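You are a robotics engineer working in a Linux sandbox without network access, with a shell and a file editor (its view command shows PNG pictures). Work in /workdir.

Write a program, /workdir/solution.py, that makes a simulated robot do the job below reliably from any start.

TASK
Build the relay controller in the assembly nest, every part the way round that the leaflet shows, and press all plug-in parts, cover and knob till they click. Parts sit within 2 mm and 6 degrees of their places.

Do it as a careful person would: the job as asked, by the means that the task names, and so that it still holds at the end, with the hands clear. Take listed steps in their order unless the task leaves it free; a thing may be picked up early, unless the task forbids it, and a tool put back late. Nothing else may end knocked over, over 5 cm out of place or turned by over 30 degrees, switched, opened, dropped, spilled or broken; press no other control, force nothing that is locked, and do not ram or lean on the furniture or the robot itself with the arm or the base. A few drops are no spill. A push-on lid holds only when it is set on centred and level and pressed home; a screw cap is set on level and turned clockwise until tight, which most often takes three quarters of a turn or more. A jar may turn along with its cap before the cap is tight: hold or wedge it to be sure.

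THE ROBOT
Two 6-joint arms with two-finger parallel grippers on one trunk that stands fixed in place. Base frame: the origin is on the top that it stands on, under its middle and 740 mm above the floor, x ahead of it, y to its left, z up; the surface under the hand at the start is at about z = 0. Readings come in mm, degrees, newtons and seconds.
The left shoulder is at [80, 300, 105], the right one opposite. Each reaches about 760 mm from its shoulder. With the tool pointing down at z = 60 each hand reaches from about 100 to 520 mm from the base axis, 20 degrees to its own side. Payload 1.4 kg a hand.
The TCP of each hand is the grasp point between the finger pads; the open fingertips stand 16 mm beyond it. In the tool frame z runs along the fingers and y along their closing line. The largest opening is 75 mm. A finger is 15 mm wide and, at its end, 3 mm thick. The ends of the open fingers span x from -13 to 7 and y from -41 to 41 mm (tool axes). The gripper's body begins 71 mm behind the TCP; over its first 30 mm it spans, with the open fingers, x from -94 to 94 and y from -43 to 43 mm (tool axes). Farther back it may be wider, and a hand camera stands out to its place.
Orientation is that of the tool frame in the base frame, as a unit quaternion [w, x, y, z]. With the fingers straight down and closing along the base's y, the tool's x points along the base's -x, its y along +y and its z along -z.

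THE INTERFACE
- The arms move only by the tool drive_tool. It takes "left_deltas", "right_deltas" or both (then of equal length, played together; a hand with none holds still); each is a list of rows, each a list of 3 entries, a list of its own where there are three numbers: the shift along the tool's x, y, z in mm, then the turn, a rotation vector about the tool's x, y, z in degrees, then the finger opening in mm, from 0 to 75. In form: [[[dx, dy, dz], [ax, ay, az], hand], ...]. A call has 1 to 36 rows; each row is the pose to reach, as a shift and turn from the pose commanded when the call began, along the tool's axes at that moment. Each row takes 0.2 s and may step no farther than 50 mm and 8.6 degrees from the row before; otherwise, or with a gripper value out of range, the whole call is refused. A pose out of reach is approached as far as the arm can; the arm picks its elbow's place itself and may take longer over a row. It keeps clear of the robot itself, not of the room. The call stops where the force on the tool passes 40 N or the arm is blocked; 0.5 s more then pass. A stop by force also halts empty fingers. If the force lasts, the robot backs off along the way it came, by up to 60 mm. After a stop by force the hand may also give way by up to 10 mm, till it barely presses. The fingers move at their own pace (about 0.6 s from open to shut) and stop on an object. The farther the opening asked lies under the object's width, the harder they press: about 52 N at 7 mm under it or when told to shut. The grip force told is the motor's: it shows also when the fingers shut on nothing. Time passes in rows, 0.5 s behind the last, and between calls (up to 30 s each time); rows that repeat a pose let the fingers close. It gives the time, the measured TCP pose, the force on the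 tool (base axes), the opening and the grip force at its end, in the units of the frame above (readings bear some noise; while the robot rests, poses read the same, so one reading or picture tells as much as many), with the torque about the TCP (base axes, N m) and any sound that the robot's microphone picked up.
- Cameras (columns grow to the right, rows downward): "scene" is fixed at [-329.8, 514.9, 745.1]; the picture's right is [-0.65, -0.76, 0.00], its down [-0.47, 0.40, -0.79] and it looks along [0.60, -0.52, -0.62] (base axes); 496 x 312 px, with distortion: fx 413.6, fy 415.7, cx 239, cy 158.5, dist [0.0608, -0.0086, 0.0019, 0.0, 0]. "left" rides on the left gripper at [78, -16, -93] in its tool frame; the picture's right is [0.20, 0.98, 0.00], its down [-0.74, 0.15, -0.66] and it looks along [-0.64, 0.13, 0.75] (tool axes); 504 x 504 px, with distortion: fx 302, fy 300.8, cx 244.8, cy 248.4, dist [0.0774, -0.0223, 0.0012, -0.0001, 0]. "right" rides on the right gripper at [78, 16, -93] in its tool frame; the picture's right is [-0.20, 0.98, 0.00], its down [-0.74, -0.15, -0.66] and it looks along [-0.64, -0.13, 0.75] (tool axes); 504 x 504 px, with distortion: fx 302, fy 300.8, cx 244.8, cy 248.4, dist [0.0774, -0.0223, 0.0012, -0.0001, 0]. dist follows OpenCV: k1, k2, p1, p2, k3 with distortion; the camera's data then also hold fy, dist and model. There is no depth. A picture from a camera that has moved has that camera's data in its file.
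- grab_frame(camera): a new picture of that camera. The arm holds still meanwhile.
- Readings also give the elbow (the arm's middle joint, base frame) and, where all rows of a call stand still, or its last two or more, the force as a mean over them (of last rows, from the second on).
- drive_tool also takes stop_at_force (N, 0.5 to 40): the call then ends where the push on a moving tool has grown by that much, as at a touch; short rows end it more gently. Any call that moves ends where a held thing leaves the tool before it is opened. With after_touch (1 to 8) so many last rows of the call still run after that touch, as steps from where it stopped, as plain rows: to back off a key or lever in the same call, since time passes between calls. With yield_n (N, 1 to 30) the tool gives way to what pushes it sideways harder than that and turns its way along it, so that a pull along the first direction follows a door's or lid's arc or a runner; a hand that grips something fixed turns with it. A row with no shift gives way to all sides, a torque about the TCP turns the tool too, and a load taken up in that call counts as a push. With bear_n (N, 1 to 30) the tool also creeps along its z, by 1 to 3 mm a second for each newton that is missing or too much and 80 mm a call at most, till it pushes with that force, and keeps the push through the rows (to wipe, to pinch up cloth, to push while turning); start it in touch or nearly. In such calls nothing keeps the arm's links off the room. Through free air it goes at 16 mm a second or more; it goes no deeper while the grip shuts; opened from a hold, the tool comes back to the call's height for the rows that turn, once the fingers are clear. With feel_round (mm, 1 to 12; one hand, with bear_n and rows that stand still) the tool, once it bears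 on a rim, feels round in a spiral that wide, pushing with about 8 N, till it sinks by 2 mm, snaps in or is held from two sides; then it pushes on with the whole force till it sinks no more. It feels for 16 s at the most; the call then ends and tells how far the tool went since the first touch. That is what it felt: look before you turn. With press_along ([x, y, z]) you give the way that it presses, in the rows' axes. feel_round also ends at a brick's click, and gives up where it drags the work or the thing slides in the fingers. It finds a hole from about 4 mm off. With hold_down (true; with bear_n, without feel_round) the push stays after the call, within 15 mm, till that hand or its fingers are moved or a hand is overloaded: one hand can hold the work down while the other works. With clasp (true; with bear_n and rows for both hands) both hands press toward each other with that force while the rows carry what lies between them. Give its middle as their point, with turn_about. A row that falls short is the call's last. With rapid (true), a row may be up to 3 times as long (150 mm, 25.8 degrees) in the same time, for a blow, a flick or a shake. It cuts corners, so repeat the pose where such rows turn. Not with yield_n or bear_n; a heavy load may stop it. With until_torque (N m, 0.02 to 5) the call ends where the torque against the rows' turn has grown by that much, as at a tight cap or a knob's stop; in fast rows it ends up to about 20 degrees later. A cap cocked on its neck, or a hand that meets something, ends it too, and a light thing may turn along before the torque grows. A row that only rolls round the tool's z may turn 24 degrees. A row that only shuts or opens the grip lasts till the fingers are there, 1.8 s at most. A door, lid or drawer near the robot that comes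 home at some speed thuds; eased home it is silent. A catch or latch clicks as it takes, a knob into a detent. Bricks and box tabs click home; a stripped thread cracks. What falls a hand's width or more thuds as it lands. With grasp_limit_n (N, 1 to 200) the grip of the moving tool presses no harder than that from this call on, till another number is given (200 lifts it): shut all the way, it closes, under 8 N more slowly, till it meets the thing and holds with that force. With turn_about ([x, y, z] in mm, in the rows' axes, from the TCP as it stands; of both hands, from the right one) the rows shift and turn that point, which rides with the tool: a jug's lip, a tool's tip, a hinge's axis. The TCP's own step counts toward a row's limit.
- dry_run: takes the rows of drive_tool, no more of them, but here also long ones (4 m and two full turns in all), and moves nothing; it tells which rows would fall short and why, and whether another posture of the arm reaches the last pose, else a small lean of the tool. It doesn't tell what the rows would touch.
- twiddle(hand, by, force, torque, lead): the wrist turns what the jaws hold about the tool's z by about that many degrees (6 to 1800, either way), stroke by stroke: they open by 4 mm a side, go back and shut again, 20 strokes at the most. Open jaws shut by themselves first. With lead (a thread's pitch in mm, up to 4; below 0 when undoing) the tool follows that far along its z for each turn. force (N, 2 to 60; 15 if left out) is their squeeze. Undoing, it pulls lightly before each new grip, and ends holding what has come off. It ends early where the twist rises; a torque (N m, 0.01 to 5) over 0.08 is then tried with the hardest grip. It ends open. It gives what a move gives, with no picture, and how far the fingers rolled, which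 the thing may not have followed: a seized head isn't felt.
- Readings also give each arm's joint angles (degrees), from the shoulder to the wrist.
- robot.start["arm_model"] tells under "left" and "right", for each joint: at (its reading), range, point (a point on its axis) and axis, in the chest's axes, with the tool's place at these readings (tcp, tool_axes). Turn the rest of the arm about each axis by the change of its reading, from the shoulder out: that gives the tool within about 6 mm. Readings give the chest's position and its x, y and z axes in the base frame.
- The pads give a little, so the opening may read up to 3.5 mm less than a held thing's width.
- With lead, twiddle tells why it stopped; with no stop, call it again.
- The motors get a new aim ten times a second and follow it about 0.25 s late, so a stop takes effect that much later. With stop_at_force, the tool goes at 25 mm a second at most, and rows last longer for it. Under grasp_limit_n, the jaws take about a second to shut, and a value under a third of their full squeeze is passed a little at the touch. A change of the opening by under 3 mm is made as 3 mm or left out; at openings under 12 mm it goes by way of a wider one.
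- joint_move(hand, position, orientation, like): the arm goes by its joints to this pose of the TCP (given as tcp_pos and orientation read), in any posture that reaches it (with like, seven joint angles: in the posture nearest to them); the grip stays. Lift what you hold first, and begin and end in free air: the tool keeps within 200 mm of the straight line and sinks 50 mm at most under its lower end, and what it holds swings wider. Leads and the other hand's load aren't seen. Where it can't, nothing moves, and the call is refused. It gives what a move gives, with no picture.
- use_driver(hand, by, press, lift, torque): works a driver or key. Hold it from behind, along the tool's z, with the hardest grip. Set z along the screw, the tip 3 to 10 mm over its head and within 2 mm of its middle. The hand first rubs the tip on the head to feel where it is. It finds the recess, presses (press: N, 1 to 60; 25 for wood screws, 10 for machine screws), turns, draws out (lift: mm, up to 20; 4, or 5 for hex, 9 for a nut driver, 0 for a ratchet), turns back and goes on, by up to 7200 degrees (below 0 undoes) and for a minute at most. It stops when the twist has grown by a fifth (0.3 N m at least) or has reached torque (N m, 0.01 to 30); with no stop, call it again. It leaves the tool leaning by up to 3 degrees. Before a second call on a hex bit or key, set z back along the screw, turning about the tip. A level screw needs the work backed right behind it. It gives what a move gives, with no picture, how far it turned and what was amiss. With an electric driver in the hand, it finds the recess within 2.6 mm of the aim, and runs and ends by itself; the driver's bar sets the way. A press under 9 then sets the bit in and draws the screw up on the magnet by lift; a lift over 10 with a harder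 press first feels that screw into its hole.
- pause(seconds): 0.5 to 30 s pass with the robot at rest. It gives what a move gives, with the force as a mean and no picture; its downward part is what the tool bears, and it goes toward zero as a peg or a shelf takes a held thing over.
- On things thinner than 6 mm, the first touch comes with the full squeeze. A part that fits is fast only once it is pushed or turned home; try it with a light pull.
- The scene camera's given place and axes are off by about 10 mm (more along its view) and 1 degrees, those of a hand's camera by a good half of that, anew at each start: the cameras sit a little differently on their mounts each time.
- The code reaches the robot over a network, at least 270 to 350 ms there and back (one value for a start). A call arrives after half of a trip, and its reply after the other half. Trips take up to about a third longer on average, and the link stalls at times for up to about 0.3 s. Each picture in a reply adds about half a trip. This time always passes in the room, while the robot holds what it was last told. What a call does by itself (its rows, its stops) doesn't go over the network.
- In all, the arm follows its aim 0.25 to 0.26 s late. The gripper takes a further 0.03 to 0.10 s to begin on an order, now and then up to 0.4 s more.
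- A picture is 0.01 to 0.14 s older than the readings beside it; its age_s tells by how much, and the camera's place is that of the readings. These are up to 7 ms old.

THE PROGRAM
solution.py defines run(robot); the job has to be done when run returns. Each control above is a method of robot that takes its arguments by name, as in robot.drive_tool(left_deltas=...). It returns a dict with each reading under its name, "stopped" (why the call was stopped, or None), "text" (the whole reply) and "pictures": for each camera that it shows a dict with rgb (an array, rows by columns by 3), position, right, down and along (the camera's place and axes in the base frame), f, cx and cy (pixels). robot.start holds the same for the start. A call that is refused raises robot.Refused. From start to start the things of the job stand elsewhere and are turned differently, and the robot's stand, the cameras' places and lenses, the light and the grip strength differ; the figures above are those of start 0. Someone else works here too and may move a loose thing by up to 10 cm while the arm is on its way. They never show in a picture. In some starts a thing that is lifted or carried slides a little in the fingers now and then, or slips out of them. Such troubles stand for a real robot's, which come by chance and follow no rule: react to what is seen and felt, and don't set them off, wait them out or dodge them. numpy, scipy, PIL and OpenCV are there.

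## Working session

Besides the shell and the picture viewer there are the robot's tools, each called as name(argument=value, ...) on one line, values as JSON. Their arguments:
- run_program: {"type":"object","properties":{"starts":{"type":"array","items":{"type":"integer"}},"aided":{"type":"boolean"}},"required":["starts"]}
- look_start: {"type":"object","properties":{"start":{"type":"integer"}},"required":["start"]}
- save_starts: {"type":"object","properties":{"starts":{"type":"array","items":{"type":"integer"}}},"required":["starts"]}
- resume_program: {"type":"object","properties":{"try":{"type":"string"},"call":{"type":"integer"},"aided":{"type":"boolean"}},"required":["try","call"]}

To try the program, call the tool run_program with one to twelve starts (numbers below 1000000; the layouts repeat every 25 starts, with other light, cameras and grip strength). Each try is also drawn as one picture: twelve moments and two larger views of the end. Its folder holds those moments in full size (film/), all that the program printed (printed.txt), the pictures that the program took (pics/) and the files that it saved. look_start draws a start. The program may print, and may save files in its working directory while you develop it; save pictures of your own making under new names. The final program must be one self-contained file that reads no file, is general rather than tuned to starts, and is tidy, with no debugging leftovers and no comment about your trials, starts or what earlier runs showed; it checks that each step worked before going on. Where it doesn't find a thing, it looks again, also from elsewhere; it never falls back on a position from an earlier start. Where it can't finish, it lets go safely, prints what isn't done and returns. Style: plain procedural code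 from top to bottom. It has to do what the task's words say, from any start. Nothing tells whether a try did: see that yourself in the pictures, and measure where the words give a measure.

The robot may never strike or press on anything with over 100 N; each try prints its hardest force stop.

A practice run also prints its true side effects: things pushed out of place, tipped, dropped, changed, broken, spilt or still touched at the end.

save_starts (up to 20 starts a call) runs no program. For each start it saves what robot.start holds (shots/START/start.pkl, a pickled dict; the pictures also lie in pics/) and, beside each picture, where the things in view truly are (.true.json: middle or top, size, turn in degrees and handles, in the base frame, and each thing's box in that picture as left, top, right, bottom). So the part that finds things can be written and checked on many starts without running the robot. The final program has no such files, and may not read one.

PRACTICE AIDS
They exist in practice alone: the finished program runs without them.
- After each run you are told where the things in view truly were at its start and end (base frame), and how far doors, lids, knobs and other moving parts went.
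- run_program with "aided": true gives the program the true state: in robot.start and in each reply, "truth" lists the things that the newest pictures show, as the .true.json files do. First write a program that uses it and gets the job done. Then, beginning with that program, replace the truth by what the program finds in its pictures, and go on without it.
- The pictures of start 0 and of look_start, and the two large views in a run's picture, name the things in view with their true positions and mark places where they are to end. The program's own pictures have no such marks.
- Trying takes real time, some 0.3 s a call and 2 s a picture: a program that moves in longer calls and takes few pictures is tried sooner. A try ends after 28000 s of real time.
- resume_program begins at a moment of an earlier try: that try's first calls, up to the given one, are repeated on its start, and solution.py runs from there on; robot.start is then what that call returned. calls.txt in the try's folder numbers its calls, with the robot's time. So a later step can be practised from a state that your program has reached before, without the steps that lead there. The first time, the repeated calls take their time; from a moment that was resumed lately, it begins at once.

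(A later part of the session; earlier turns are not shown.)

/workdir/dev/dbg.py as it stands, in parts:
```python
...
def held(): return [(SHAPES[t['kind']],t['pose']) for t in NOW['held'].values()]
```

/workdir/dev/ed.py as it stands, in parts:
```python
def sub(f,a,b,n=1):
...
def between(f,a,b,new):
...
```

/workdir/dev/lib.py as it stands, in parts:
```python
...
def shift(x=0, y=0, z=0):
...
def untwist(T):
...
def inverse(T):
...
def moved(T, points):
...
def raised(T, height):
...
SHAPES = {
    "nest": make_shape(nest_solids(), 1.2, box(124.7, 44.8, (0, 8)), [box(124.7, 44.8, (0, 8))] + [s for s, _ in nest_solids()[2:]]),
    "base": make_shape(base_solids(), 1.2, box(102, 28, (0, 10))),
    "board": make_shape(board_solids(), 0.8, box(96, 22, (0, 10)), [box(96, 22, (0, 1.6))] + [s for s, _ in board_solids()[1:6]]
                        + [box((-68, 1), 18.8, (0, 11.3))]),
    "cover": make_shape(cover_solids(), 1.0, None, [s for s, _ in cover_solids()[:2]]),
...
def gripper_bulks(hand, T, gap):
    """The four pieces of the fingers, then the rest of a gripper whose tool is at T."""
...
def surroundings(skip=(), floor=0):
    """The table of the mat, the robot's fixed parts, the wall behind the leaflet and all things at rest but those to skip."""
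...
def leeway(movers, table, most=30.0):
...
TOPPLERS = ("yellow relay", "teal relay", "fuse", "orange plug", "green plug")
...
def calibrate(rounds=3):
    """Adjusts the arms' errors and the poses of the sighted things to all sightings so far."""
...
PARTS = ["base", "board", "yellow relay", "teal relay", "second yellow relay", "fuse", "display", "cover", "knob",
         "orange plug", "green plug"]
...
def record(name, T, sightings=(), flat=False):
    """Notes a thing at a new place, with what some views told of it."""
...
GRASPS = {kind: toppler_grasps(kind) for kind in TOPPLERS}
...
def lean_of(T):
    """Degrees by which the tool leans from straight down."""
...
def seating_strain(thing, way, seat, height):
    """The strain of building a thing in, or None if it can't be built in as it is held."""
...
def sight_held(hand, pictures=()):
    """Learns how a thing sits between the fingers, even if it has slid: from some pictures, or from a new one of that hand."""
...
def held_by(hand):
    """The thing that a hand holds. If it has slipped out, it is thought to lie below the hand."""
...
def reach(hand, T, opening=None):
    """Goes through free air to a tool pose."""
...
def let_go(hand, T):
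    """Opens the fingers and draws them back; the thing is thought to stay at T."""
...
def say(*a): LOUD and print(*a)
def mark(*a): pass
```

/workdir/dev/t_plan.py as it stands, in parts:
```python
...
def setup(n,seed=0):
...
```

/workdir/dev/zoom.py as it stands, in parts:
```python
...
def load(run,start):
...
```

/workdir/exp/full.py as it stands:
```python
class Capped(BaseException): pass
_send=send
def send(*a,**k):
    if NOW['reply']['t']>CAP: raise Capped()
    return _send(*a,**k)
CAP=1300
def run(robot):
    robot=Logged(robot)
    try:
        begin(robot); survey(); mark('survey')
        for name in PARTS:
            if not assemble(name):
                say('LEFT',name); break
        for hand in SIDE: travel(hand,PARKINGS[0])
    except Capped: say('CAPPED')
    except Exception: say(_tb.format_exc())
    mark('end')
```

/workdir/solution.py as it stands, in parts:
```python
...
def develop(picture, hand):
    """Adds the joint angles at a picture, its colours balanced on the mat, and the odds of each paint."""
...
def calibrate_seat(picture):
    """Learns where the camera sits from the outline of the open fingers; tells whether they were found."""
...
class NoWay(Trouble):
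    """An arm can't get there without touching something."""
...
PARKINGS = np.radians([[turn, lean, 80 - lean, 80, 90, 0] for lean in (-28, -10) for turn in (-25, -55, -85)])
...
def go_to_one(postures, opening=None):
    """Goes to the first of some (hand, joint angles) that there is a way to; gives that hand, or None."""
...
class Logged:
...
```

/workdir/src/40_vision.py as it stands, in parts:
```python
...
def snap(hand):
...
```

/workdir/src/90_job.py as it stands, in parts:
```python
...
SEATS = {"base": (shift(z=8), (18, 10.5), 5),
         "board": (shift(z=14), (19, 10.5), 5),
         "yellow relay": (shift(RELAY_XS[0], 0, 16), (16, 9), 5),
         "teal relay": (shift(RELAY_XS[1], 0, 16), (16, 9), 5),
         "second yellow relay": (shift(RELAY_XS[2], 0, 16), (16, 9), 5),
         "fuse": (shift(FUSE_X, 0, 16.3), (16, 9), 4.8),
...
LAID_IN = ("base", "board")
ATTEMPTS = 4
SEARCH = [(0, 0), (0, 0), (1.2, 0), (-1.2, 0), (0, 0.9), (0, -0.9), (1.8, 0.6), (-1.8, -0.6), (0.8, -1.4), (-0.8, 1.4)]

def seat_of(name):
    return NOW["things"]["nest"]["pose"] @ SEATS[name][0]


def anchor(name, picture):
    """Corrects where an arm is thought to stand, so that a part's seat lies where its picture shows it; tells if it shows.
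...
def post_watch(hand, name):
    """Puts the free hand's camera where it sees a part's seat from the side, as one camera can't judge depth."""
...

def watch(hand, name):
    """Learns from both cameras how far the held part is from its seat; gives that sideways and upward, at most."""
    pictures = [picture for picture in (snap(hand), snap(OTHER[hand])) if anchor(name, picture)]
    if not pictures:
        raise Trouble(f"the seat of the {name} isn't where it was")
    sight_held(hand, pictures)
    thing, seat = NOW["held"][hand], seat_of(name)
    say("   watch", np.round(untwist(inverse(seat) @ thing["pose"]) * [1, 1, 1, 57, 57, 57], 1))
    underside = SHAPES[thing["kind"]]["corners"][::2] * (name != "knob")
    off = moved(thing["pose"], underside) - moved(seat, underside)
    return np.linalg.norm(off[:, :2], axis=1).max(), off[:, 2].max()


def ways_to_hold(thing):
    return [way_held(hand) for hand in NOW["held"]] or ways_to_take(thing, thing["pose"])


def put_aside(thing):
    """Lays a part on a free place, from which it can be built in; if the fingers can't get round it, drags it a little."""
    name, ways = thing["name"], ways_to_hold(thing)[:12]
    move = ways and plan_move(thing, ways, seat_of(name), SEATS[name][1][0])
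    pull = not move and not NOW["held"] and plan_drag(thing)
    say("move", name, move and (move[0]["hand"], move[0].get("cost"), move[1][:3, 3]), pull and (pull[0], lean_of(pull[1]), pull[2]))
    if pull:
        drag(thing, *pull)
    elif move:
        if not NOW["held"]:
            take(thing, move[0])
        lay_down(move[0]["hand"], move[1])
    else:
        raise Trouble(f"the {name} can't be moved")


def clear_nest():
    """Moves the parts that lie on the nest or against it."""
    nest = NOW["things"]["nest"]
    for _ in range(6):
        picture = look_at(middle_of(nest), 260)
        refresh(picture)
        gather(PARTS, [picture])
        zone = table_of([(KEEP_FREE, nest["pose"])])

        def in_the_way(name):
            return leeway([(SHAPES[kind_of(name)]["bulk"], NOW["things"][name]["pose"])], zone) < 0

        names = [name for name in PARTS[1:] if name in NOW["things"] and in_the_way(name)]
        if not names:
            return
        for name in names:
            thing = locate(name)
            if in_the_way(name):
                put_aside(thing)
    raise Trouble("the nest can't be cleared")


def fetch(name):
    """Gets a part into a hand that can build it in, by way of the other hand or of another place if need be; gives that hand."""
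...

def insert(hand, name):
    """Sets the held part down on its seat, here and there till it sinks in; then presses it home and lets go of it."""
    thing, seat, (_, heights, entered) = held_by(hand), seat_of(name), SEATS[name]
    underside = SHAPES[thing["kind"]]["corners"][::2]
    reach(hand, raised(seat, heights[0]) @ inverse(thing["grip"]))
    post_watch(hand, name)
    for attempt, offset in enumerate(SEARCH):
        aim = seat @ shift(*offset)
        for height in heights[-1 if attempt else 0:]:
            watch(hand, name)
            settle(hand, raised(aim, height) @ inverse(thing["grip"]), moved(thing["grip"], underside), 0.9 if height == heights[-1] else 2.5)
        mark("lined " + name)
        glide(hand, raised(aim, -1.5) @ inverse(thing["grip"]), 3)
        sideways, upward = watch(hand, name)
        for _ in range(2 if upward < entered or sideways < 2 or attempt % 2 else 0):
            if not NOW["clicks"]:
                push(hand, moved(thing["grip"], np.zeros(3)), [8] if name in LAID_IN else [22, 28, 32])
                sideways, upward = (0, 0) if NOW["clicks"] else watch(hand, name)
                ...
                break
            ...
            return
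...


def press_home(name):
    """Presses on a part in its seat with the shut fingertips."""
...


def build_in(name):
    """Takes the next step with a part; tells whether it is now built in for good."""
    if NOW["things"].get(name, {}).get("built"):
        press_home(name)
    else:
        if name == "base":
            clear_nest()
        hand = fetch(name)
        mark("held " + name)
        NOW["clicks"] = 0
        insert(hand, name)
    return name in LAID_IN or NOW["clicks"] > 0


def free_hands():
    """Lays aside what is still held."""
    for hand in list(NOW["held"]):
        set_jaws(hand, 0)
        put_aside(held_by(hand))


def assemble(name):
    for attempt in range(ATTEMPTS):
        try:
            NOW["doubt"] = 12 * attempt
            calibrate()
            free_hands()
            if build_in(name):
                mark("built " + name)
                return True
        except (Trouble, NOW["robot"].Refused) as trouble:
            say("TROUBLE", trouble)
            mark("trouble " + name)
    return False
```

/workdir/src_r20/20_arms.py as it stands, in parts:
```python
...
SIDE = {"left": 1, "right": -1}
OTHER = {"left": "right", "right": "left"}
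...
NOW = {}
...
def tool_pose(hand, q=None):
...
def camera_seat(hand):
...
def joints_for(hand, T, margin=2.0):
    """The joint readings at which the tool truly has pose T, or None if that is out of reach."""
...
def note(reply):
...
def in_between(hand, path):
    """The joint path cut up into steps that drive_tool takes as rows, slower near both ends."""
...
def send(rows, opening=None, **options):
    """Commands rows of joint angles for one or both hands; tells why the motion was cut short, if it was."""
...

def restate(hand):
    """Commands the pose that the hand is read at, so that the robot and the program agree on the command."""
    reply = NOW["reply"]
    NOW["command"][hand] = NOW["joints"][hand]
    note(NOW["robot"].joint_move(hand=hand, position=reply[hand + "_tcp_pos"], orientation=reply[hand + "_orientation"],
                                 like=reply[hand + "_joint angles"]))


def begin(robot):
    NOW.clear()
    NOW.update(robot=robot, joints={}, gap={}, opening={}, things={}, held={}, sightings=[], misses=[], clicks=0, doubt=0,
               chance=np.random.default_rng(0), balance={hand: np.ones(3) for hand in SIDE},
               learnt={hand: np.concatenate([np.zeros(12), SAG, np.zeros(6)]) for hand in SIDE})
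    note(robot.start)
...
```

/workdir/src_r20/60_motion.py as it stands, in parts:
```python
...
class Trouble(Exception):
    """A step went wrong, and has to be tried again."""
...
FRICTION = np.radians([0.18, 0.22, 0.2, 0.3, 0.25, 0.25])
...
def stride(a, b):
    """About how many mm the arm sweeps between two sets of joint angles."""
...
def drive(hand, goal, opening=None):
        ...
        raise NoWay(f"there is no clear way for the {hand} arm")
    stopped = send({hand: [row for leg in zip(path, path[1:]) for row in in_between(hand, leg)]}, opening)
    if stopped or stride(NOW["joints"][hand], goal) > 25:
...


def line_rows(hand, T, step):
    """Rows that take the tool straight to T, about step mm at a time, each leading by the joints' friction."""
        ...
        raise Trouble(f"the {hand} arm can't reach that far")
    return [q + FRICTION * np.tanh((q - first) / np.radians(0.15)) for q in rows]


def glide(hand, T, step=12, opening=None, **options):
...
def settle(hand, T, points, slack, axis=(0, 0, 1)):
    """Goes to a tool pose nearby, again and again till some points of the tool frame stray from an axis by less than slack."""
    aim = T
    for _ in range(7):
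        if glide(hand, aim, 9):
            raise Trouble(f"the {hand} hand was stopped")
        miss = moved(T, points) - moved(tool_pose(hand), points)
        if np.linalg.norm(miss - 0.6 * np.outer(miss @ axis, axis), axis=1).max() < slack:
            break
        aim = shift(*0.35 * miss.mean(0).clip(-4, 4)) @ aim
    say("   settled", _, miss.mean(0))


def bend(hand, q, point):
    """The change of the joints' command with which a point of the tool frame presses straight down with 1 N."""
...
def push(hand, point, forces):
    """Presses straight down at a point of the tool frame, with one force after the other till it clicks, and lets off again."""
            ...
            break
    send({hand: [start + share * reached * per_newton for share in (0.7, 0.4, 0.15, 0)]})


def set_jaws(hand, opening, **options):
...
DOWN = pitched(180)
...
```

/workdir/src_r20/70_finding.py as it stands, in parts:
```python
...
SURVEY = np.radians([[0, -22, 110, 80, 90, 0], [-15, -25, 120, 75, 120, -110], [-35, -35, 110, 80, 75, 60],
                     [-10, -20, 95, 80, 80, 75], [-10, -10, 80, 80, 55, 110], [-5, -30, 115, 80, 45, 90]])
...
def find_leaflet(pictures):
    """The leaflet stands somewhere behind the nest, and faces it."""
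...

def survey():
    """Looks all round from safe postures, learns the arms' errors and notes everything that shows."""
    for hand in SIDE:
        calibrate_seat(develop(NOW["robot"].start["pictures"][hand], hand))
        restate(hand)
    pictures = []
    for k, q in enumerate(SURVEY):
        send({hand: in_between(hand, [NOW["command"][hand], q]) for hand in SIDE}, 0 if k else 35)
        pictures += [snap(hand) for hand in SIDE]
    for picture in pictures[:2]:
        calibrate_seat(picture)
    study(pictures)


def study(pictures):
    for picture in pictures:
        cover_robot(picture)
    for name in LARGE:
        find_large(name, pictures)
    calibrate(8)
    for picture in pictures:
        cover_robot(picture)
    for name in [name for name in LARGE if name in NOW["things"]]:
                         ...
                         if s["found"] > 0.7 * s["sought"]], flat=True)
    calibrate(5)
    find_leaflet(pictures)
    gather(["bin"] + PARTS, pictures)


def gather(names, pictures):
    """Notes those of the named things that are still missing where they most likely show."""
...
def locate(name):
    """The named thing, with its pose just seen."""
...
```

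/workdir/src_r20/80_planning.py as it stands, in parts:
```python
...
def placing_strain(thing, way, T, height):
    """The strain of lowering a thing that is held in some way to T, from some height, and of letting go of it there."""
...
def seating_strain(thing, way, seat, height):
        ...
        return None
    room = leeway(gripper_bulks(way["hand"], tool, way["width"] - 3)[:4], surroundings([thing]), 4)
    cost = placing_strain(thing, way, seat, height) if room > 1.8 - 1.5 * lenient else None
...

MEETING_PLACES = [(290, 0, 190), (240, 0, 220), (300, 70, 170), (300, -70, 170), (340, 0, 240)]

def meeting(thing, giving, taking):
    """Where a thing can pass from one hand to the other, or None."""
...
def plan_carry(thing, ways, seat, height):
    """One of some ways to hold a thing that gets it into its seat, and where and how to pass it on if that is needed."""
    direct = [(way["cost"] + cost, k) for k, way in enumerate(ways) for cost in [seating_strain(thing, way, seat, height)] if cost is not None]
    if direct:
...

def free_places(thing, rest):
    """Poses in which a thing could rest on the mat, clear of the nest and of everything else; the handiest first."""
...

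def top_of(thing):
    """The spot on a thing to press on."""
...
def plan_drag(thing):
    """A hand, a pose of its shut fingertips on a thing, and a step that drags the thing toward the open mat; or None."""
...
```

```bash
cd /workdir/dev; grep -n "def snap" -A14 ../src/40_vision.py; python - <<'E'
from ed import *
# --- command sync and trim
between('20_arms.py','def restate(hand):','def begin(robot):','''def restate(hand):
    """Commands the pose that the hand is read at, so that the robot and the program agree on the command."""
    reply = NOW["reply"]
    NOW["command"][hand], NOW["trim"][hand] = NOW["joints"][hand], np.zeros(6)
    try:
        note(NOW["robot"].joint_move(hand=hand, position=reply[hand + "_tcp_pos"], orientation=reply[hand + "_orientation"],
                                     like=reply[hand + "_joint angles"]))
    except NOW["robot"].Refused as refusal:
        print(f"The {hand} arm keeps its old command: {refusal}")


''')
sub('20_arms.py','''               chance=np.random.default_rng(0), balance={hand: np.ones(3) for hand in SIDE},
''','''               chance=np.random.default_rng(0), balance={hand: np.ones(3) for hand in SIDE}, trim={hand: np.zeros(6) for hand in SIDE},
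''')
between('60_motion.py','    stopped = send({hand: [row for leg','def line_rows','''    NOW["trim"][hand] = np.zeros(6)
    stopped = send({hand: [row for leg in zip(path, path[1:]) for row in in_between(hand, leg)]}, opening)
    if not stopped and stride(NOW["joints"][hand], goal) > 8:
        say("   short by", round(stride(NOW["joints"][hand], goal)))
        restate(hand)
        if stride(NOW["joints"][hand], goal) < 60:
            stopped = send({hand: in_between(hand, [NOW["joints"][hand], goal])})
    if stopped or stride(NOW["joints"][hand], goal) > 14:
        restate(hand)
        raise Trouble(f"the {hand} arm was stopped on its way: {stopped}")


''')
sub('60_motion.py','return [q + FRICTION * np.tanh((q - first) / np.radians(0.15)) for q in rows]','return [q + NOW["trim"][hand] + FRICTION * np.tanh((q - first) / np.radians(0.15)) for q in rows]')
between('60_motion.py','    aim = T\n','def bend','''    for _ in range(7):
        if glide(hand, T, 9):
            raise Trouble(f"the {hand} hand was stopped")
        miss = moved(T, points) - moved(tool_pose(hand), points)
        if np.linalg.norm(miss - 0.6 * np.outer(miss @ axis, axis), axis=1).max() < slack:
            break
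        NOW["trim"][hand] = (0.85 * NOW["trim"][hand] + 0.35 * (joints_for(hand, T, -1) - NOW["joints"][hand])).clip(-0.015, 0.015)
    say("   settled", _, miss.mean(0))


''')
sub('60_motion.py','''for share in (0.7, 0.4, 0.15, 0)]})
''','''for share in (0.7, 0.4, 0.15)]})
    restate(hand)
''')
# --- seating
between('80_planning.py','    room = leeway(gripper_bulks(way["hand"], tool, way["width"] - 3)[:4]','MEETING_PLACES =','''    table, gripper = surroundings([thing]), gripper_bulks(way["hand"], tool, way["width"] - 3)
    room, body_room = leeway(gripper[:4], table, 4), leeway(gripper[4:], table, 20)
    cost = placing_strain(thing, way, seat, height) if room > 1.8 - 1.5 * lenient and body_room > 8 - 5 * lenient else None
    sight = np.linspace(raised(seat, 12)[:, 3], (tool @ camera_seat(way["hand"]))[:, 3], 40)
    hidden = (table @ sight.T).max(1).min() < 2
    return cost if cost is None else cost + 8 * (4 - room) + 2 * (20 - body_room) + 40 * hidden


''')
sub('80_planning.py','''def top_of(thing):''','''def plan_release(thing, way):
    """The way that a thing is held in, and a free place to set it down with the tool upright, even if it topples there."""
    upright = DOWN @ inverse(way["tool"])
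    lowest = min(-18, (upright @ SHAPES[thing["kind"]]["bulk"]["skin"])[2].min())
    places = free_places(thing, raised(upright, 1.5 - lowest))
    return next(((way, T) for T in places if placing_strain(thing, way, T, 25) is not None), None)


def top_of(thing):''')
sub('90_job.py','''    pull = not move and not NOW["held"] and plan_drag(thing)
''','''    if not move and NOW["held"]:
        move = plan_release(thing, ways[0])
    pull = not move and not NOW["held"] and plan_drag(thing)
''')
# --- insertion
between('90_job.py','ATTEMPTS = 4','def seat_of','''ATTEMPTS = 10
PECKS = 10
SPOTS = np.mgrid[-10:11, -10:11].reshape(2, -1).T * 0.35


''')
between('90_job.py','def watch(hand, name):','def ways_to_hold','''def watch(hand, name):
    """Learns from both cameras where the held part is; gives how far the corners of its underside are from their places."""
    pictures = [picture for picture in (snap(hand), snap(OTHER[hand])) if anchor(name, picture)]
    if not pictures:
        raise Trouble(f"the seat of the {name} isn't where it was")
    sight_held(hand, pictures)
    thing, seat = NOW["held"][hand], seat_of(name)
    say("   watch", np.round(untwist(inverse(seat) @ thing["pose"]) * [1, 1, 1, 57, 57, 57], 1))
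    underside = SHAPES[thing["kind"]]["corners"][::2] * (name != "knob")
    return moved(inverse(seat) @ thing["pose"], underside) - underside


''')
between('90_job.py','def insert(hand, name):','def press_home','''def likeliest_spot(missed):
    """Where beside its seat a part will most likely go in, if it didn't at some spots."""
    def nearness(spots):
        return np.exp(-((SPOTS[:, None] - np.reshape(spots, (-1, 2))) ** 2).sum(2) / 1.3)

    odds = np.exp(-np.linalg.norm(SPOTS / (1.1, 0.9), axis=1)) * (1 - 0.8 * nearness(missed)).prod(1)
    return SPOTS[(nearness(SPOTS) @ odds).argmax()]


def insert(hand, name):
    """Sets the held part down on its seat, here and there till it sinks in; then presses it home and lets go of it."""
    thing, seat, (_, heights, entered) = held_by(hand), seat_of(name), SEATS[name]
    underside, missed = SHAPES[thing["kind"]]["corners"][::2], []
    reach(hand, raised(seat, heights[0]) @ inverse(thing["grip"]))
    post_watch(hand, name)
    for peck in range(PECKS):
        spot = likeliest_spot(missed)
        aim = seat @ shift(*spot)
        for height in heights[-1 if peck else 0:]:
            watch(hand, name)
            settle(hand, raised(aim, height) @ inverse(thing["grip"]), moved(thing["grip"], underside), 0.9 if height == heights[-1] else 2.5)
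        say("aim", spot)
        mark("lined " + name)
        glide(hand, raised(aim, -1.5) @ inverse(thing["grip"]), 3)
        off = watch(hand, name)
        missed.append(off[:, :2].mean(0))
        hopeful = np.linalg.norm(off[:, :2] - spot, axis=1).max() < 2 or peck % 2
        for forces in [[8]] if name in LAID_IN else [[22], [28, 32]]:
            if not NOW["clicks"] and (hopeful or off[:, 2].max() < entered):
                push(hand, moved(thing["grip"], np.zeros(3)), forces)
                off, hopeful = off if NOW["clicks"] else watch(hand, name), False
        if NOW["clicks"] or np.abs(off[:, :2]).max() < 3 and off[:, 2].max() < (3 if name in LAID_IN else entered - 1):
            let_go(hand, seat)["built"] = True
            return
        glide(hand, raised(tool_pose(hand), heights[-1] + 1 - off[:, 2].max()), 4)
    glide(hand, raised(tool_pose(hand), heights[0] - heights[-1]))
    raise Trouble(f"the {name} doesn't go in")


''')
between('90_job.py','def build_in(name):',None,'''def build_in(name):
    """Gets a part into its seat; tells whether it is now built in for good. One that won't click is taken out next time."""
    if not NOW["things"].get(name, {}).get("built"):
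        if name == "base":
            clear_nest()
        hand = fetch(name)
        mark("held " + name)
        NOW["clicks"] = 0
        insert(hand, name)
    if name in LAID_IN:
        return True
    for _ in range(2):
        if not NOW["clicks"]:
            press_home(name)
    NOW["things"][name]["built"] = NOW["clicks"] > 0
    return NOW["clicks"] > 0


def free_hands():
    """Lays aside what is still held."""
    for hand in list(NOW["held"]):
        set_jaws(hand, 0)
        put_aside(held_by(hand))


def assemble(name):
    """Builds one part in, again and again if need be, and less and less in the same way; tells whether it worked."""
    for attempt in range(ATTEMPTS):
        try:
            NOW["doubt"] = min(12 * attempt, 40)
            calibrate()
            free_hands()
            if build_in(name):
                mark("built " + name)
                return True
        except (Trouble, NOW["robot"].Refused) as trouble:
            say("TROUBLE", trouble)
            mark("trouble " + name)
    return False
''')
E
cd ..; ./build.sh exp/full.py; cd dev; for n in "0 1 2 3" "4 9 15 20 22"; do python t_plan.py $n & done; wait
```

```text
248:def snap(hand):
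249-    return develop(NOW["robot"].grab_frame(camera=hand)["pictures"][hand], hand)
250-
251-
252-def add_patches(shape, count=60):
253-    """Points on a shape's faces with their paints, and points that lie just outside its outline."""
254-    chance = np.random.default_rng(0)
255-    found = []
256-    for direction in unit(np.array(box(1, 1.1, 1.2) + [(0.1, 0, 1), (1, 0.1, 0), (-1, 0.1, 0)])):
257-        eye = pose(Rotation.align_vectors([-direction], [(0, 0, 1)])[0].as_matrix(), shape["middle"] + 20 * shape["radius"] * direction)
258-        aims = moved(inverse(eye), chance.uniform(shape["corners"][0], shape["corners"][-1], (300, 3)))
259-        depth, paint, normal, owner = cast([(shape, inverse(eye))], aims / aims[:, 2:])
260-        rows = np.column_stack([moved(eye, aims / aims[:, 2:] * depth[:, None]), normal @ eye[:3, :3].T, paint])
261-        found.append(rows[(owner == 0) & (rows[:, 5] > -0.5)])
262-    found = np.vstack(found)
4 17s board(650,398):move 0s; fuse?; green plug(258,72):movez 1s | view far 361 angle 32 elev 41 x 0.9 routes 1 [16, 0, 16, 13, 7, 71, 0, 58, 0, 0, 1]
0 31s clear fuse:drag0,drag0,drag0,drag0; display(401,-479):move 1s; green plug(175,-241):movez 1s | view far 285 angle 60 elev 45 x 0.9 routes 1 [31, 6, 5, 21, 45, 59, 19, 52, 27, 61, 9]
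9 21s base(230,137):move 2s; teal relay(762,-305):drag50,drag42,drag29 1s; second yellow relay(475,-469):movez 1s; fuse(445,-343):move 1s; display(781,-450):drag68,drag62,drag50,move 3s; knob(744,-120):drag62,drag42,drag42,drag29 1s; orange plug(534,-196):move 1s | view far 360 angle 24 elev 49 x 0.8 routes 1 [30, 0, 16, 65, 6, 56, 18, 56, 18, 10, 11]
1 17s green plug? | view far 284 angle 57 elev 38 x 0.9 routes 1 [32, 0, 5, 5, 5, 55, 6, 49, 0, 51, 52]
2 17s fuse(95,-119):move 1s; display(344,-206):move 1s; cover(775,286):drag50,move 1s | view far 285 angle 37 elev 41 x 0.9 routes 1 [16, 0, 0, 13, 62, 82, 0, 43, 12, 0, 45]
15 27s base(264,378):move 1s; display(278,-406):move 1s; green plug(145,-239):drag14,move 1s | view far 285 angle 62 elev 39 x 0.8 routes 1 [16, 0, 8, 11, 15, 55, 6, 52, 7, 45, 15]
3 20s clear yellow relay:movez; teal relay(110,192):movez 1s; cover(772,282):drag50,drag42,drag29,move 1s; knob(231,-240):move 2s; orange plug(179,222):move 1s | view far 361 angle 29 elev 41 x 0.8 routes 1 [19, 29, 0, 22, 7, 82, 0, 45, 18, 51, 45]
20 21s base(178,236):move 1s; yellow relay(573,-301):movez 1s; teal relay?; fuse(91,-143):movez 1s; display(152,17):move 1s; orange plug(150,-243):drag14 1s | view far 285 angle 65 elev 55 x 0.7 routes 1 [30, 0, 8, 64, 15, 75, 0, 52, 7, 15, 10]
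22 18s cover(495,267):move 1s; knob(216,-142):move 1s | view far 285 angle 63 elev 45 x 0.8 routes 1 [16, 6, 5, 45, 45, 56, 0, 52, 12, 57, 51]
```

```bash
cd /workdir/dev; python - <<'E'
from t_plan import *
import pickle
L=pickle.load(open('/workdir/runs/020_start111/log.pkl','rb'))
for e in L[:40]:
    if 'grab' in str(e[0] if isinstance(e,(tuple,list)) else e.get('name','')):
        print(type(e), [k for k in (e[2] if isinstance(e,(tuple,list)) else e)]); break
for n in (1,22,15):
    setup(n)
    for name in PARTS:
        if name in('fuse','orange plug','green plug','teal relay'):
            th=record(name,shift(300,400)); out=[]
            for g in GRASPS[th['kind']][:36]:
                for h in SIDE:
                    w=dict(g,hand=h); c=seating_strain(th,w,seat_of(name),SEATS[name][1][0])
                    if c is not None:
                        eye=(SEATS[name][0]@g['tool']@camera_seat(h))[:3,3]-SEATS[name][0][:3,3]
                        out.append((round(c+g['cost']),h[0],round(lean_of(g['tool'])),tuple(int(v) for v in eye)))
            print(n,name,sorted(out)[:9])
        record(name,seat_of(name))['built']=True
E
```

```text
Traceback (most recent call last):
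  File "<stdin>", line 5, in <module>
AttributeError: 'str' object has no attribute 'get'
```

```bash
cd /workdir/dev; cat logger.py; python - <<'E'
from t_plan import *
for n in (1,22):
    setup(n)
    for name in PARTS:
        if name in('fuse','orange plug','green plug','teal relay'):
            th=record(name,shift(300,400)); out=[]
            for g in GRASPS[th['kind']][:36]:
                for h in SIDE:
                    w=dict(g,hand=h); c=seating_strain(th,w,seat_of(name),SEATS[name][1][0])
                    if c is not None:
                        eye=(SEATS[name][0]@g['tool']@camera_seat(h))[:3,3]-SEATS[name][0][:3,3]
                        out.append((round(c+g['cost']),h[0],round(lean_of(g['tool'])),tuple(int(v) for v in eye)))
            print(n,name,sorted(out)[:8])
        record(name,seat_of(name))['built']=True
E
```

```text
# ---- development logging
import pickle as _pk, time as _tm, traceback as _tb
np.set_printoptions(precision=2,suppress=True,linewidth=200)
class Logged:
    def __init__(s,r): s.r=r; s.start=r.start; s.Refused=r.Refused; s.n=0; s.f=open('log.pkl','wb'); _pk.dump(('start',{},r.start),s.f); s.t0=_tm.time()
    def mark(s,tag):
        _pk.dump(('mark',dict(tag=tag,call=s.n),{k:v for k,v in NOW.items() if k!='robot'}),s.f); s.f.flush()
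        say('##',tag,'real',round(_tm.time()-s.t0),'cpu',round(_tm.process_time()))
    def __getattr__(s,name):
        def f(**k):
            try: r=getattr(s.r,name)(**k)
            except s.Refused as e:
                _pk.dump((name,k,str(e)),s.f); s.f.flush(); say('REFUSED',name,e); raise
            s.n+=1; _pk.dump((name,k,r),s.f); s.f.flush(); return r
        return f
def restore(robot,run,start,tag):
    f=open(f'/workdir/runs/{run:03d}_start{start}/log.pkl','rb')
    while True:
        n,k,r=_pk.load(f)
        if n=='mark' and k['tag']==tag: break
    NOW.clear(); NOW.update(r,robot=robot); robot.n=k['call']
_dbg=open('dbg.txt','w')
def say(*a): print('%4d %5.0f'%(NOW['robot'].n,NOW['reply']['t']),*a,file=_dbg,flush=True)
def mark(tag): NOW['robot'].mark(tag)
1 teal relay [(5, 'l', 9, (-60, -16, 141)), (15, 'l', 9, (-60, -16, 143)), (15, 'l', 18, (-41, -16, 149)), (21, 'r', 27, (116, -16, 83)), (22, 'r', 36, (123, -16, 64)), (26, 'l', 18, (-41, -16, 151)), (26, 'r', 27, (116, -16, 85)), (32, 'r', 36, (123, -16, 66))]
1 fuse [(55, 'l', 0, (-77, -16, 127)), (59, 'l', 0, (-77, -16, 129)), (59, 'l', 9, (-92, -16, 113)), (66, 'l', 9, (-92, -16, 115)), (69, 'l', 9, (-60, -16, 140)), (75, 'r', 36, (123, -16, 61)), (77, 'l', 18, (-105, -16, 100)), (81, 'r', 27, (116, -16, 82))]
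1 orange plug [(0, 'l', 0, (-77, -16, 127)), (10, 'l', 0, (-77, -16, 129)), (15, 'r', 18, (105, -16, 98)), (16, 'r', 27, (116, -16, 80)), (20, 'l', 9, (-60, -16, 138)), (20, 'r', 9, (92, -16, 115)), (21, 'r', 18, (105, -16, 100)), (22, 'r', 36, (123, -16, 62))]
1 green plug [(0, 'l', 0, (77, 15, 127)), (5, 'l', 9, (60, 15, 138)), (10, 'l', 0, (77, 15, 129)), (11, 'l', 18, (41, 15, 146)), (15, 'l', 9, (60, 15, 140)), (15, 'l', 18, (-105, -15, 98)), (16, 'l', 27, (-116, -15, 80)), (16, 'l', 27, (21, 15, 151))]
22 teal relay [(21, 'r', 27, (116, -16, 83)), (22, 'r', 36, (123, -16, 64)), (26, 'r', 27, (116, -16, 85)), (27, 'r', 18, (105, -16, 101)), (27, 'r', 18, (105, -16, 103)), (32, 'r', 36, (123, -16, 66)), (35, 'r', 9, (92, -16, 118)), (45, 'l', 9, (-92, -16, 116))]
22 fuse [(59, 'l', 9, (-92, -16, 113)), (66, 'l', 9, (-92, -16, 115)), (75, 'r', 36, (123, -16, 61)), (77, 'l', 18, (-105, -16, 100)), (79, 'l', 0, (-77, -16, 127)), (81, 'r', 27, (116, -16, 82)), (85, 'r', 36, (123, -16, 63))]
22 orange plug [(11, 'r', 18, (-41, 16, 146)), (13, 'r', 9, (-60, 16, 138)), (15, 'r', 18, (105, -16, 98)), (16, 'r', 27, (-21, 16, 151)), (16, 'r', 27, (116, -16, 80)), (18, 'r', 0, (-77, 16, 127)), (20, 'r', 9, (92, -16, 115)), (21, 'r', 18, (-41, 16, 148))]
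22 green plug [(9, 'r', 0, (77, -16, 127)), (15, 'l', 18, (-105, -15, 98)), (16, 'l', 27, (-116, -15, 80)), (20, 'l', 9, (-92, -15, 115)), (20, 'r', 0, (77, -16, 129)), (21, 'l', 18, (-105, -15, 100)), (22, 'l', 36, (-123, -15, 62)), (26, 'l', 27, (-116, -15, 82))]
```

```bash
cd /workdir/dev; python - <<'E'
from ed import *
sub('80_planning.py','''    sight = np.linspace(raised(seat, 12)[:, 3], (tool @ camera_seat(way["hand"]))[:, 3], 40)
    hidden = (table @ sight.T).max(1).min() < 2
''','''    sight = np.linspace(raised(seat, 8)[:, 3], (tool @ camera_seat(way["hand"]))[:, 3], 40)[3:]
    hidden = (table @ sight.T).max(1).min() < 2.5
''')
between('80_planning.py','    direct = [(way["cost"] + cost, k)','def free_places','''    direct = [(way["cost"] + 2 * cost, k, cost) for k, way in enumerate(ways)
              for cost in [seating_strain(thing, way, seat, height)] if cost is not None]
    _, best, least = min(direct, default=(0, None, np.inf))
    if thing["kind"] in TOPPLERS and not (direct and NOW["held"]) and least > 35:
        takers = [dict(grasp, hand=hand, opening=grasp["width"] + 10) for grasp in GRASPS[thing["kind"]][:36] for hand in SIDE]
        takers = [dict(way, cost=way["cost"] + cost + NOW["chance"].uniform(0, NOW["doubt"] / 2))
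                  for way in takers for cost in [seating_strain(thing, way, seat, height)] if cost is not None and cost < least - 25]
        pairs = [(giving, taking) for giving in ways for taking in takers if giving["hand"] != taking["hand"] and giving["cost"] < 75]
        for giving, taking in sorted(pairs, key=lambda pair: pair[0]["cost"] + 2 * pair[1]["cost"])[:400]:
            place = meeting(thing, giving, taking)
            if place is not None:
                return giving, place, taking
    return (ways[best], None, None) if direct else None


''')
E
cd ..; ./build.sh exp/full.py; cd dev;  python - <<'E'
import pickle
f=open('/workdir/runs/020_start111/log.pkl','rb')
for i in range(60):
    n,k,r=pickle.load(f)
    if n=='grab_frame': print(list(r), r['text'][:300]); break
E
for n in "0 1 2 3" "4 9 15 20 22"; do python t_plan.py $n & done; wait
```

```text
['stopped', 'text', 'taken', 'pictures'] taken
4 13s board(650,398):move 0s; fuse?; green plug(258,72):movez 1s | view far 361 angle 32 elev 39 x 0.9 routes 1 [16, 0, 16, 13, 13, 71, 0, 58, 0, 15, 23]
0 24s clear fuse:drag0,drag0,drag0,drag0; display(401,-479):move 1s; green plug(175,-241):movez 1s | view far 285 angle 60 elev 45 x 0.7 routes 1 [17, 6, 5, 21, 45, 59, 12, 52, 27, 61, 51]
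9 17s base(230,137):move 2s; teal relay(762,-305):drag50,drag42,drag29 1s; second yellow relay(475,-469):movez 1s; fuse(445,-343):movez 1s; display(781,-450):drag68,drag62,drag50,move 2s; knob(744,-120):drag62,drag42,drag42,drag30 1s; orange plug(534,-196):move 1s | view far 360 angle 24 elev 49 x 0.8 routes 1 [30, 0, 16, 65, 26, 55, 0, 44, 18, 45, 11]
1 15s green plug? | view far 284 angle 53 elev 38 x 0.9 routes 1 [32, 0, 5, 15, 18, 55, 6, 49, 0, 51, 5]
15 20s base(264,378):move 1s; display(278,-406):move 1s; green plug(145,-239):drag14,move 1s | view far 285 angle 62 elev 39 x 0.7 routes 1 [16, 0, 8, 21, 40, 55, 0, 52, 7, 45, 51]
2 15s fuse(95,-119):move 1s; display(344,-206):move 1s; cover(775,286):drag50,move 1s | view far 285 angle 37 elev 45 x 0.9 routes 1 [16, 0, 0, 13, 62, 82, 0, 43, 12, 45, 45]
20 21s base(178,236):move 1s; yellow relay(573,-301):movez 1s; teal relay?; fuse(91,-143):movez 1s; display(152,17):move 1s; orange plug(150,-243):drag14 1s | view far 284 angle 66 elev 40 x 0.7 routes 1 [30, 0, 0, 17, 40, 71, 6, 46, 7, 15, 10]
3 17s clear yellow relay:movez; teal relay(110,192):movez 1s; cover(772,282):drag50,drag42,drag29,move 1s; knob(231,-240):move 1s; orange plug(179,222):move 1s | view far 361 angle 29 elev 41 x 0.9 routes 1 [19, 29, 0, 22, 13, 82, 0, 45, 18, 51, 45]
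22 23s cover(495,267):move 2s; knob(216,-142):move 2s | view far 285 angle 63 elev 59 x 0.8 routes 1 [16, 6, 5, 45, 45, 56, 0, 48, 12, 57, 51]
```

```bash
cd /workdir; for s in 111 120 101 115; do tail -1 runs/020_start$s/dbg.txt; grep -c . runs/020_start$s/calls.txt; ls runs/020_start$s/pics | wc -l; done; grep "## built" runs/020_start111/dbg.txt; du -sh runs; df -h /workdir | tail -1; nproc
```

```text
 550   987 ## end real 1492 cpu 121
550
390
 769  1301 ## end real 2017 cpu 151
769
502
 832  1300 ## end real 2412 cpu 157
832
566
 757  1302 ## end real 1809 cpu 156
757
498
  50    90 ## built base real 141 cpu 23
  83   146 ## built board real 221 cpu 32
 164   264 ## built yellow relay real 420 cpu 44
 247   391 ## built teal relay real 678 cpu 59
 288   465 ## built second yellow relay real 795 cpu 65
 345   584 ## built fuse real 966 cpu 76
 374   642 ## built display real 1043 cpu 85
 403   698 ## built cover real 1130 cpu 91
 432   756 ## built knob real 1207 cpu 97
 492   879 ## built orange plug real 1357 cpu 110
 547   978 ## built green plug real 1486 cpu 121
4.7G	runs
/dev/vda        252G  6.3G   75G   8% /
2
```

```bash
cd /workdir; cat >> src/90_job.py <<'E'


def withdraw():
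    """Lets go of what is still held, and takes both hands clear of the work."""
    for _ in range(4):
        try:
            free_hands()
            for hand in SIDE:
                if not go_to_one([(hand, q) for q in PARKINGS]):
                    glide(hand, raised(tool_pose(hand), 30))
                    raise NoWay(f"there is no clear way for the {hand} arm")
            return
        except (Trouble, NOW["robot"].Refused) as trouble:
            print(f"Withdrawing: {trouble}")


def run(robot):
    begin(robot)
    left = list(PARTS)
    if survey():
        while left and assemble(left[0]):
            left.pop(0)
    withdraw()
    print("Not built in: " + ", ".join(left) if left else "The relay controller is built.")
E
cd dev; python - <<'E'
from ed import *
between('70_finding.py','def survey():','def study(pictures):','''def survey():
    """Looks all round from safe postures, learns the arms' errors and notes everything that shows; tells if the nest does."""
    for hand in SIDE:
        calibrate_seat(develop(NOW["robot"].start["pictures"][hand], hand))
        restate(hand)
    for turn in (0, 8, -8):
        pictures = []
        for k, q in enumerate(SURVEY + np.radians([turn, 0, 0, 0, turn, 0])):
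            send({hand: in_between(hand, [NOW["command"][hand], q]) for hand in SIDE}, 0 if k else 35)
            pictures += [snap(hand) for hand in SIDE]
        for picture in pictures[:2]:
            calibrate_seat(picture)
        study(pictures)
        if "nest" in NOW["things"]:
            find_leaflet(pictures)
            gather(["bin"] + PARTS, pictures)
            mark("survey")
            return True
    return False


''')
sub('70_finding.py','''    calibrate(5)
    find_leaflet(pictures)
    gather(["bin"] + PARTS, pictures)
''','''    calibrate(5)
''')
sub('70_finding.py','''def study(pictures):
''','''def study(pictures):
    """Finds the large things, and from them the arms' errors."""
''')
sub('90_job.py','''        for name in names:
            thing = locate(name)
            if in_the_way(name):
                put_aside(thing)
''','''        for name in NOW["chance"].permutation(names).tolist() if NOW["doubt"] else names:
            thing = locate(name)
            if in_the_way(name):
                put_aside(thing)
''')
E
cat > ../exp/full.py <<'E'
class Capped(BaseException): pass
_send=send
def send(*a,**k):
    if NOW['reply']['t']>CAP: raise Capped()
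    return _send(*a,**k)
CAP=1800
_run=run
def run(robot):
    try: _run(Logged(robot))
    except Capped: say('CAPPED')
    except Exception: say(_tb.format_exc())
    mark('end')
E
cd ..; ./build.sh exp/full.py; python -m pyflakes solution.py 2>/dev/null | head; python -c "import ast;ast.parse(open('solution.py').read())"
```

```text
(no output)
```

run_program(starts=[200,202,203,209,222,215])

```text
start 200: the program ran to its end; ended at 1282 s after 739 calls; force stops 0; side effects: none; picture: runs/021_start200/film.png
truly, at the start (base frame, mm): dark grey housing base middle [164.0, 83.0, 7.0], turned 46.0 degrees; blue main board middle [350.0, 210.0, 13.0], turned -90.0 degrees; yellow plug-in relay middle [393.0, 7.0, 7.0], turned -144.0 degrees; teal plug-in relay middle [355.0, -190.0, 13.0], turned 0.0 degrees; yellow plug-in relay middle [411.0, -112.0, 7.0], turned 19.0 degrees; red fuse carrier middle [311.0, -173.0, 23.0], turned 170.0 degrees; green terminal plug middle [175.0, -241.0, 7.0], turned -100.0 degrees; orange terminal plug middle [461.0, -321.0, 7.0], turned 106.0 degrees; small display board middle [401.0, -479.0, 18.0], turned -52.0 degrees; pale grey housing cover middle [560.0, 268.0, 20.0], turned 42.0 degrees; black knob middle [128.0, -157.0, 8.0], turned 67.0 degrees; foam kit tray middle [300.0, -340.0, 7.0], turned -90.0 degrees; controller leaflet middle [616.0, -87.0, 133.0], turned -89.0 degrees; finished goods bin middle [635.0, -570.0, 30.0], turned -90.0 degrees
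truly, at the end (base frame, mm): dark grey housing base middle [305.0, -66.0, 15.0], turned -90.0 degrees; blue main board middle [306.0, -71.0, 27.0], turned -90.0 degrees; green terminal plug middle [306.0, 17.0, 38.0], turned -89.0 degrees; orange terminal plug middle [306.0, -159.0, 38.0], turned -91.0 degrees; pale grey housing cover middle [305.0, -70.0, 37.0], turned -90.0 degrees; black knob middle [294.0, -119.0, 64.0], turned -59.0 degrees; foam kit tray middle [300.0, -340.0, 7.0], turned -90.0 degrees
The relay controller is built.

start 202: the program ran to its end; ended at 1584 s after 890 calls; force stops 0; side effects: none; picture: runs/021_start202/film.png
truly, at the start (base frame, mm): dark grey housing base middle [335.0, 432.0, 7.0], turned -48.0 degrees; blue main board middle [533.0, 203.0, 13.0], turned -131.0 degrees; yellow plug-in relay middle [289.0, -78.0, 7.0], turned 79.0 degrees; teal plug-in relay middle [382.0, 147.0, 15.0], turned 154.0 degrees; yellow plug-in relay middle [327.0, 182.0, 13.0], turned 135.0 degrees; red fuse carrier middle [94.0, -117.0, 5.0], turned 123.0 degrees; green terminal plug middle [355.0, -36.0, 7.0], turned 73.0 degrees; orange terminal plug middle [229.0, -256.0, 7.0], turned -93.0 degrees; small display board middle [344.0, -206.0, 18.0], turned -69.0 degrees; pale grey housing cover middle [775.0, 286.0, 20.0], turned 28.0 degrees; black knob middle [300.0, -170.0, 8.0], turned -177.0 degrees; finished goods bin middle [258.0, -428.0, 30.0], turned -135.0 degrees; foam kit tray middle [184.0, -28.0, 7.0], turned -135.0 degrees; controller leaflet middle [589.0, -45.0, 133.0], turned -135.0 degrees
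truly, at the end (base frame, mm): dark grey housing base middle [381.0, 162.0, 15.0], turned -135.0 degrees; blue main board middle [378.0, 159.0, 27.0], turned -135.0 degrees; green terminal plug middle [440.0, 221.0, 38.0], turned -134.0 degrees; orange terminal plug middle [316.0, 96.0, 38.0], turned -134.0 degrees; pale grey housing cover middle [378.0, 159.0, 37.0], turned -135.0 degrees; black knob middle [336.0, 133.0, 64.0], turned -102.0 degrees; finished goods bin middle [258.0, -428.0, 30.0], turned -135.0 degrees; foam kit tray middle [184.0, -28.0, 7.0], turned -135.0 degrees
The relay controller is built.

start 203: the program ran to its end; ended at 1803 s after 993 calls; force stops 0; side effects: none; picture: runs/021_start203/film.png
truly, at the start (base frame, mm): dark grey housing base middle [332.0, 391.0, 7.0], turned 33.0 degrees; blue main board middle [620.0, 334.0, 13.0], turned -134.0 degrees; yellow plug-in relay middle [432.0, 141.0, 13.0], turned -45.0 degrees; teal plug-in relay middle [112.0, 195.0, 7.0], turned -114.0 degrees; yellow plug-in relay middle [422.0, 32.0, 7.0], turned -22.0 degrees; red fuse carrier middle [384.0, 193.0, 13.0], turned 10.0 degrees; green terminal plug middle [481.0, 171.0, 7.0], turned 68.0 degrees; orange terminal plug middle [179.0, 222.0, 7.0], turned 126.0 degrees; small display board middle [238.0, -136.0, 18.0], turned 35.0 degrees; pale grey housing cover middle [772.0, 282.0, 20.0], turned -105.0 degrees; black knob middle [231.0, -240.0, 8.0], turned -138.0 degrees; finished goods bin middle [258.0, -428.0, 30.0], turned -135.0 degrees; foam kit tray middle [184.0, -28.0, 7.0], turned -135.0 degrees; controller leaflet middle [556.0, -34.0, 133.0], turned -134.0 degrees
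truly, at the end (base frame, mm): dark grey housing base middle [381.0, 163.0, 15.0], turned -135.0 degrees; blue main board middle [378.0, 160.0, 27.0], turned -135.0 degrees; yellow plug-in relay middle [395.0, 177.0, 31.0], turned -134.0 degrees; teal plug-in relay middle [407.0, 189.0, 32.0], turned -134.0 degrees; yellow plug-in relay middle [421.0, 202.0, 32.0], turned -135.0 degrees; red fuse carrier middle [383.0, 165.0, 31.0], turned 45.0 degrees; green terminal plug middle [291.0, -89.0, 7.0], turned -27.0 degrees; orange terminal plug middle [179.0, 222.0, 7.0], turned 126.0 degrees; small display board middle [344.0, 126.0, 47.0], turned -135.0 degrees; pale grey housing cover middle [700.0, 328.0, 28.0], turned -102.0 degrees; black knob middle [231.0, -240.0, 8.0], turned -138.0 degrees; finished goods bin middle [258.0, -428.0, 30.0], turned -135.0 degrees; controller leaflet middle [556.0, -34.0, 133.0], turned -134.0 degrees; foam kit tray middle [184.0, -28.0, 7.0], turned -135.0 degrees
The right arm keeps its old command: it found no way there; nothing moved

start 209: the program ran to its end; ended at 1061 s after 548 calls; force stops 7, the hardest at 40 N; side effects: none; picture: runs/021_start209/film.png
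truly, at the start (base frame, mm): dark grey housing base middle [233.0, 141.0, 7.0], turned -125.0 degrees; blue main board middle [242.0, -224.0, 13.0], turned -171.0 degrees; yellow plug-in relay middle [421.0, -190.0, 15.0], turned -59.0 degrees; teal plug-in relay middle [761.0, -308.0, 7.0], turned 55.0 degrees; yellow plug-in relay middle [473.0, -471.0, 7.0], turned 21.0 degrees; red fuse carrier middle [448.0, -345.0, 5.0], turned -44.0 degrees; green terminal plug middle [359.0, -320.0, 7.0], turned -81.0 degrees; orange terminal plug middle [534.0, -196.0, 7.0], turned 34.0 degrees; small display board middle [781.0, -450.0, 18.0], turned -87.0 degrees; pale grey housing cover middle [335.0, -16.0, 20.0], turned -180.0 degrees; black knob middle [744.0, -120.0, 8.0], turned -59.0 degrees; foam kit tray middle [594.0, -382.0, 7.0], turned -45.0 degrees; controller leaflet middle [574.0, 59.0, 133.0], turned -42.0 degrees; rework bin middle [60.0, 626.0, 30.0], turned -45.0 degrees
truly, at the end (base frame, mm): dark grey housing base middle [403.0, -184.0, 15.0], turned -45.0 degrees; blue main board middle [406.0, -187.0, 27.0], turned -45.0 degrees; yellow plug-in relay middle [364.0, -145.0, 31.0], turned -45.0 degrees; teal plug-in relay middle [377.0, -158.0, 31.0], turned -46.0 degrees; yellow plug-in relay middle [390.0, -171.0, 31.0], turned -45.0 degrees; red fuse carrier middle [401.0, -183.0, 31.0], turned 136.0 degrees; green terminal plug middle [359.0, -320.0, 7.0], turned -81.0 degrees; orange terminal plug middle [534.0, -196.0, 7.0], turned 34.0 degrees; small display board middle [737.0, -497.0, 18.0], turned -87.0 degrees; pale grey housing cover middle [335.0, -16.0, 20.0], turned -180.0 degrees; black knob middle [744.0, -120.0, 8.0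], turned -59.0 degrees; rework bin middle [60.0, 626.0, 30.0], turned -45.0 degrees; foam kit tray middle [594.0, -382.0, 7.0], turned -45.0 degrees
Not built in: display, cover, knob, orange plug, green plug

start 222: the program ran to its end; ended at 930 s after 535 calls; force stops 0; side effects: none; picture: runs/021_start222/film.png
truly, at the start (base frame, mm): dark grey housing base middle [149.0, 143.0, 7.0], turned 170.0 degrees; blue main board middle [350.0, 210.0, 13.0], turned -90.0 degrees; yellow plug-in relay middle [512.0, -471.0, 7.0], turned -48.0 degrees; teal plug-in relay middle [458.0, -30.0, 7.0], turned 63.0 degrees; yellow plug-in relay middle [418.0, -112.0, 7.0], turned 76.0 degrees; red fuse carrier middle [378.0, -51.0, 5.0], turned -38.0 degrees; green terminal plug middle [399.0, 6.0, 7.0], turned -2.0 degrees; orange terminal plug middle [388.0, -496.0, 7.0], turned 7.0 degrees; small display board middle [417.0, -394.0, 18.0], turned -166.0 degrees; pale grey housing cover middle [495.0, 267.0, 20.0], turned -131.0 degrees; black knob middle [216.0, -142.0, 8.0], turned 37.0 degrees; foam kit tray middle [300.0, -340.0, 7.0], turned -90.0 degrees; controller leaflet middle [602.0, -113.0, 133.0], turned -88.0 degrees; finished goods bin middle [635.0, -570.0, 30.0], turned -90.0 degrees
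truly, at the end (base frame, mm): dark grey housing base middle [305.0, -66.0, 15.0], turned -90.0 degrees; blue main board middle [306.0, -71.0, 27.0], turned -90.0 degrees; green terminal plug middle [306.0, 17.0, 38.0], turned -90.0 degrees; orange terminal plug middle [305.0, -159.0, 38.0], turned -91.0 degrees; pale grey housing cover middle [305.0, -70.0, 37.0], turned -90.0 degrees; black knob middle [293.0, -119.0, 64.0], turned -46.0 degrees; foam kit tray middle [300.0, -340.0, 7.0], turned -90.0 degrees
The relay controller is built.

start 215: the program ran to its end; ended at 1167 s after 678 calls; force stops 0; side effects: rc cover is still touched; picture: runs/021_start215/film.png
truly, at the start (base frame, mm): dark grey housing base middle [268.0, 382.0, 7.0], turned -134.0 degrees; blue main board middle [128.0, 129.0, 13.0], turned 57.0 degrees; yellow plug-in relay middle [544.0, -253.0, 7.0], turned -7.0 degrees; teal plug-in relay middle [425.0, 23.0, 7.0], turned 14.0 degrees; yellow plug-in relay middle [446.0, -192.0, 7.0], turned -16.0 degrees; red fuse carrier middle [416.0, -60.0, 5.0], turned -43.0 degrees; green terminal plug middle [145.0, -239.0, 7.0], turned -100.0 degrees; orange terminal plug middle [159.0, -22.0, 7.0], turned 28.0 degrees; small display board middle [278.0, -406.0, 18.0], turned -27.0 degrees; pale grey housing cover middle [456.0, 355.0, 20.0], turned -105.0 degrees; black knob middle [414.0, -289.0, 8.0], turned 127.0 degrees; foam kit tray middle [300.0, -240.0, 7.0], turned -90.0 degrees; finished goods bin middle [635.0, -470.0, 30.0], turned -90.0 degrees; controller leaflet middle [591.0, 18.0, 133.0], turned -92.0 degrees
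truly, at the end (base frame, mm): dark grey housing base middle [305.0, 35.0, 15.0], turned -90.0 degrees; blue main board middle [305.0, 30.0, 27.0], turned -90.0 degrees; yellow plug-in relay middle [305.0, 53.0, 31.0], turned -91.0 degrees; teal plug-in relay middle [306.0, 71.0, 31.0], turned -91.0 degrees; yellow plug-in relay middle [306.0, 89.0, 31.0], turned -91.0 degrees; red fuse carrier middle [305.0, 36.0, 31.0], turned -91.0 degrees; green terminal plug middle [145.0, -239.0, 7.0], turned -100.0 degrees; orange terminal plug middle [159.0, -22.0, 7.0], turned 28.0 degrees; small display board middle [305.0, -18.0, 47.0], turned -91.0 degrees; pale grey housing cover middle [353.0, 327.0, 47.0], turned 83.0 degrees; black knob middle [414.0, -289.0, 8.0], turned 127.0 degrees; foam kit tray middle [300.0, -240.0, 7.0], turned -90.0 degrees; controller leaflet middle [591.0, 18.0, 133.0], turned -92.0 degrees
Withdrawing: the cover doesn't sit between the fingers as it should
Withdrawing: the cover doesn't sit between the fingers as it should
Withdrawing: the cover doesn't sit between the fingers as it should
Withdrawing: the cover doesn't sit between the fingers as it should
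Not built in: cover, knob, orange plug, green plug
```

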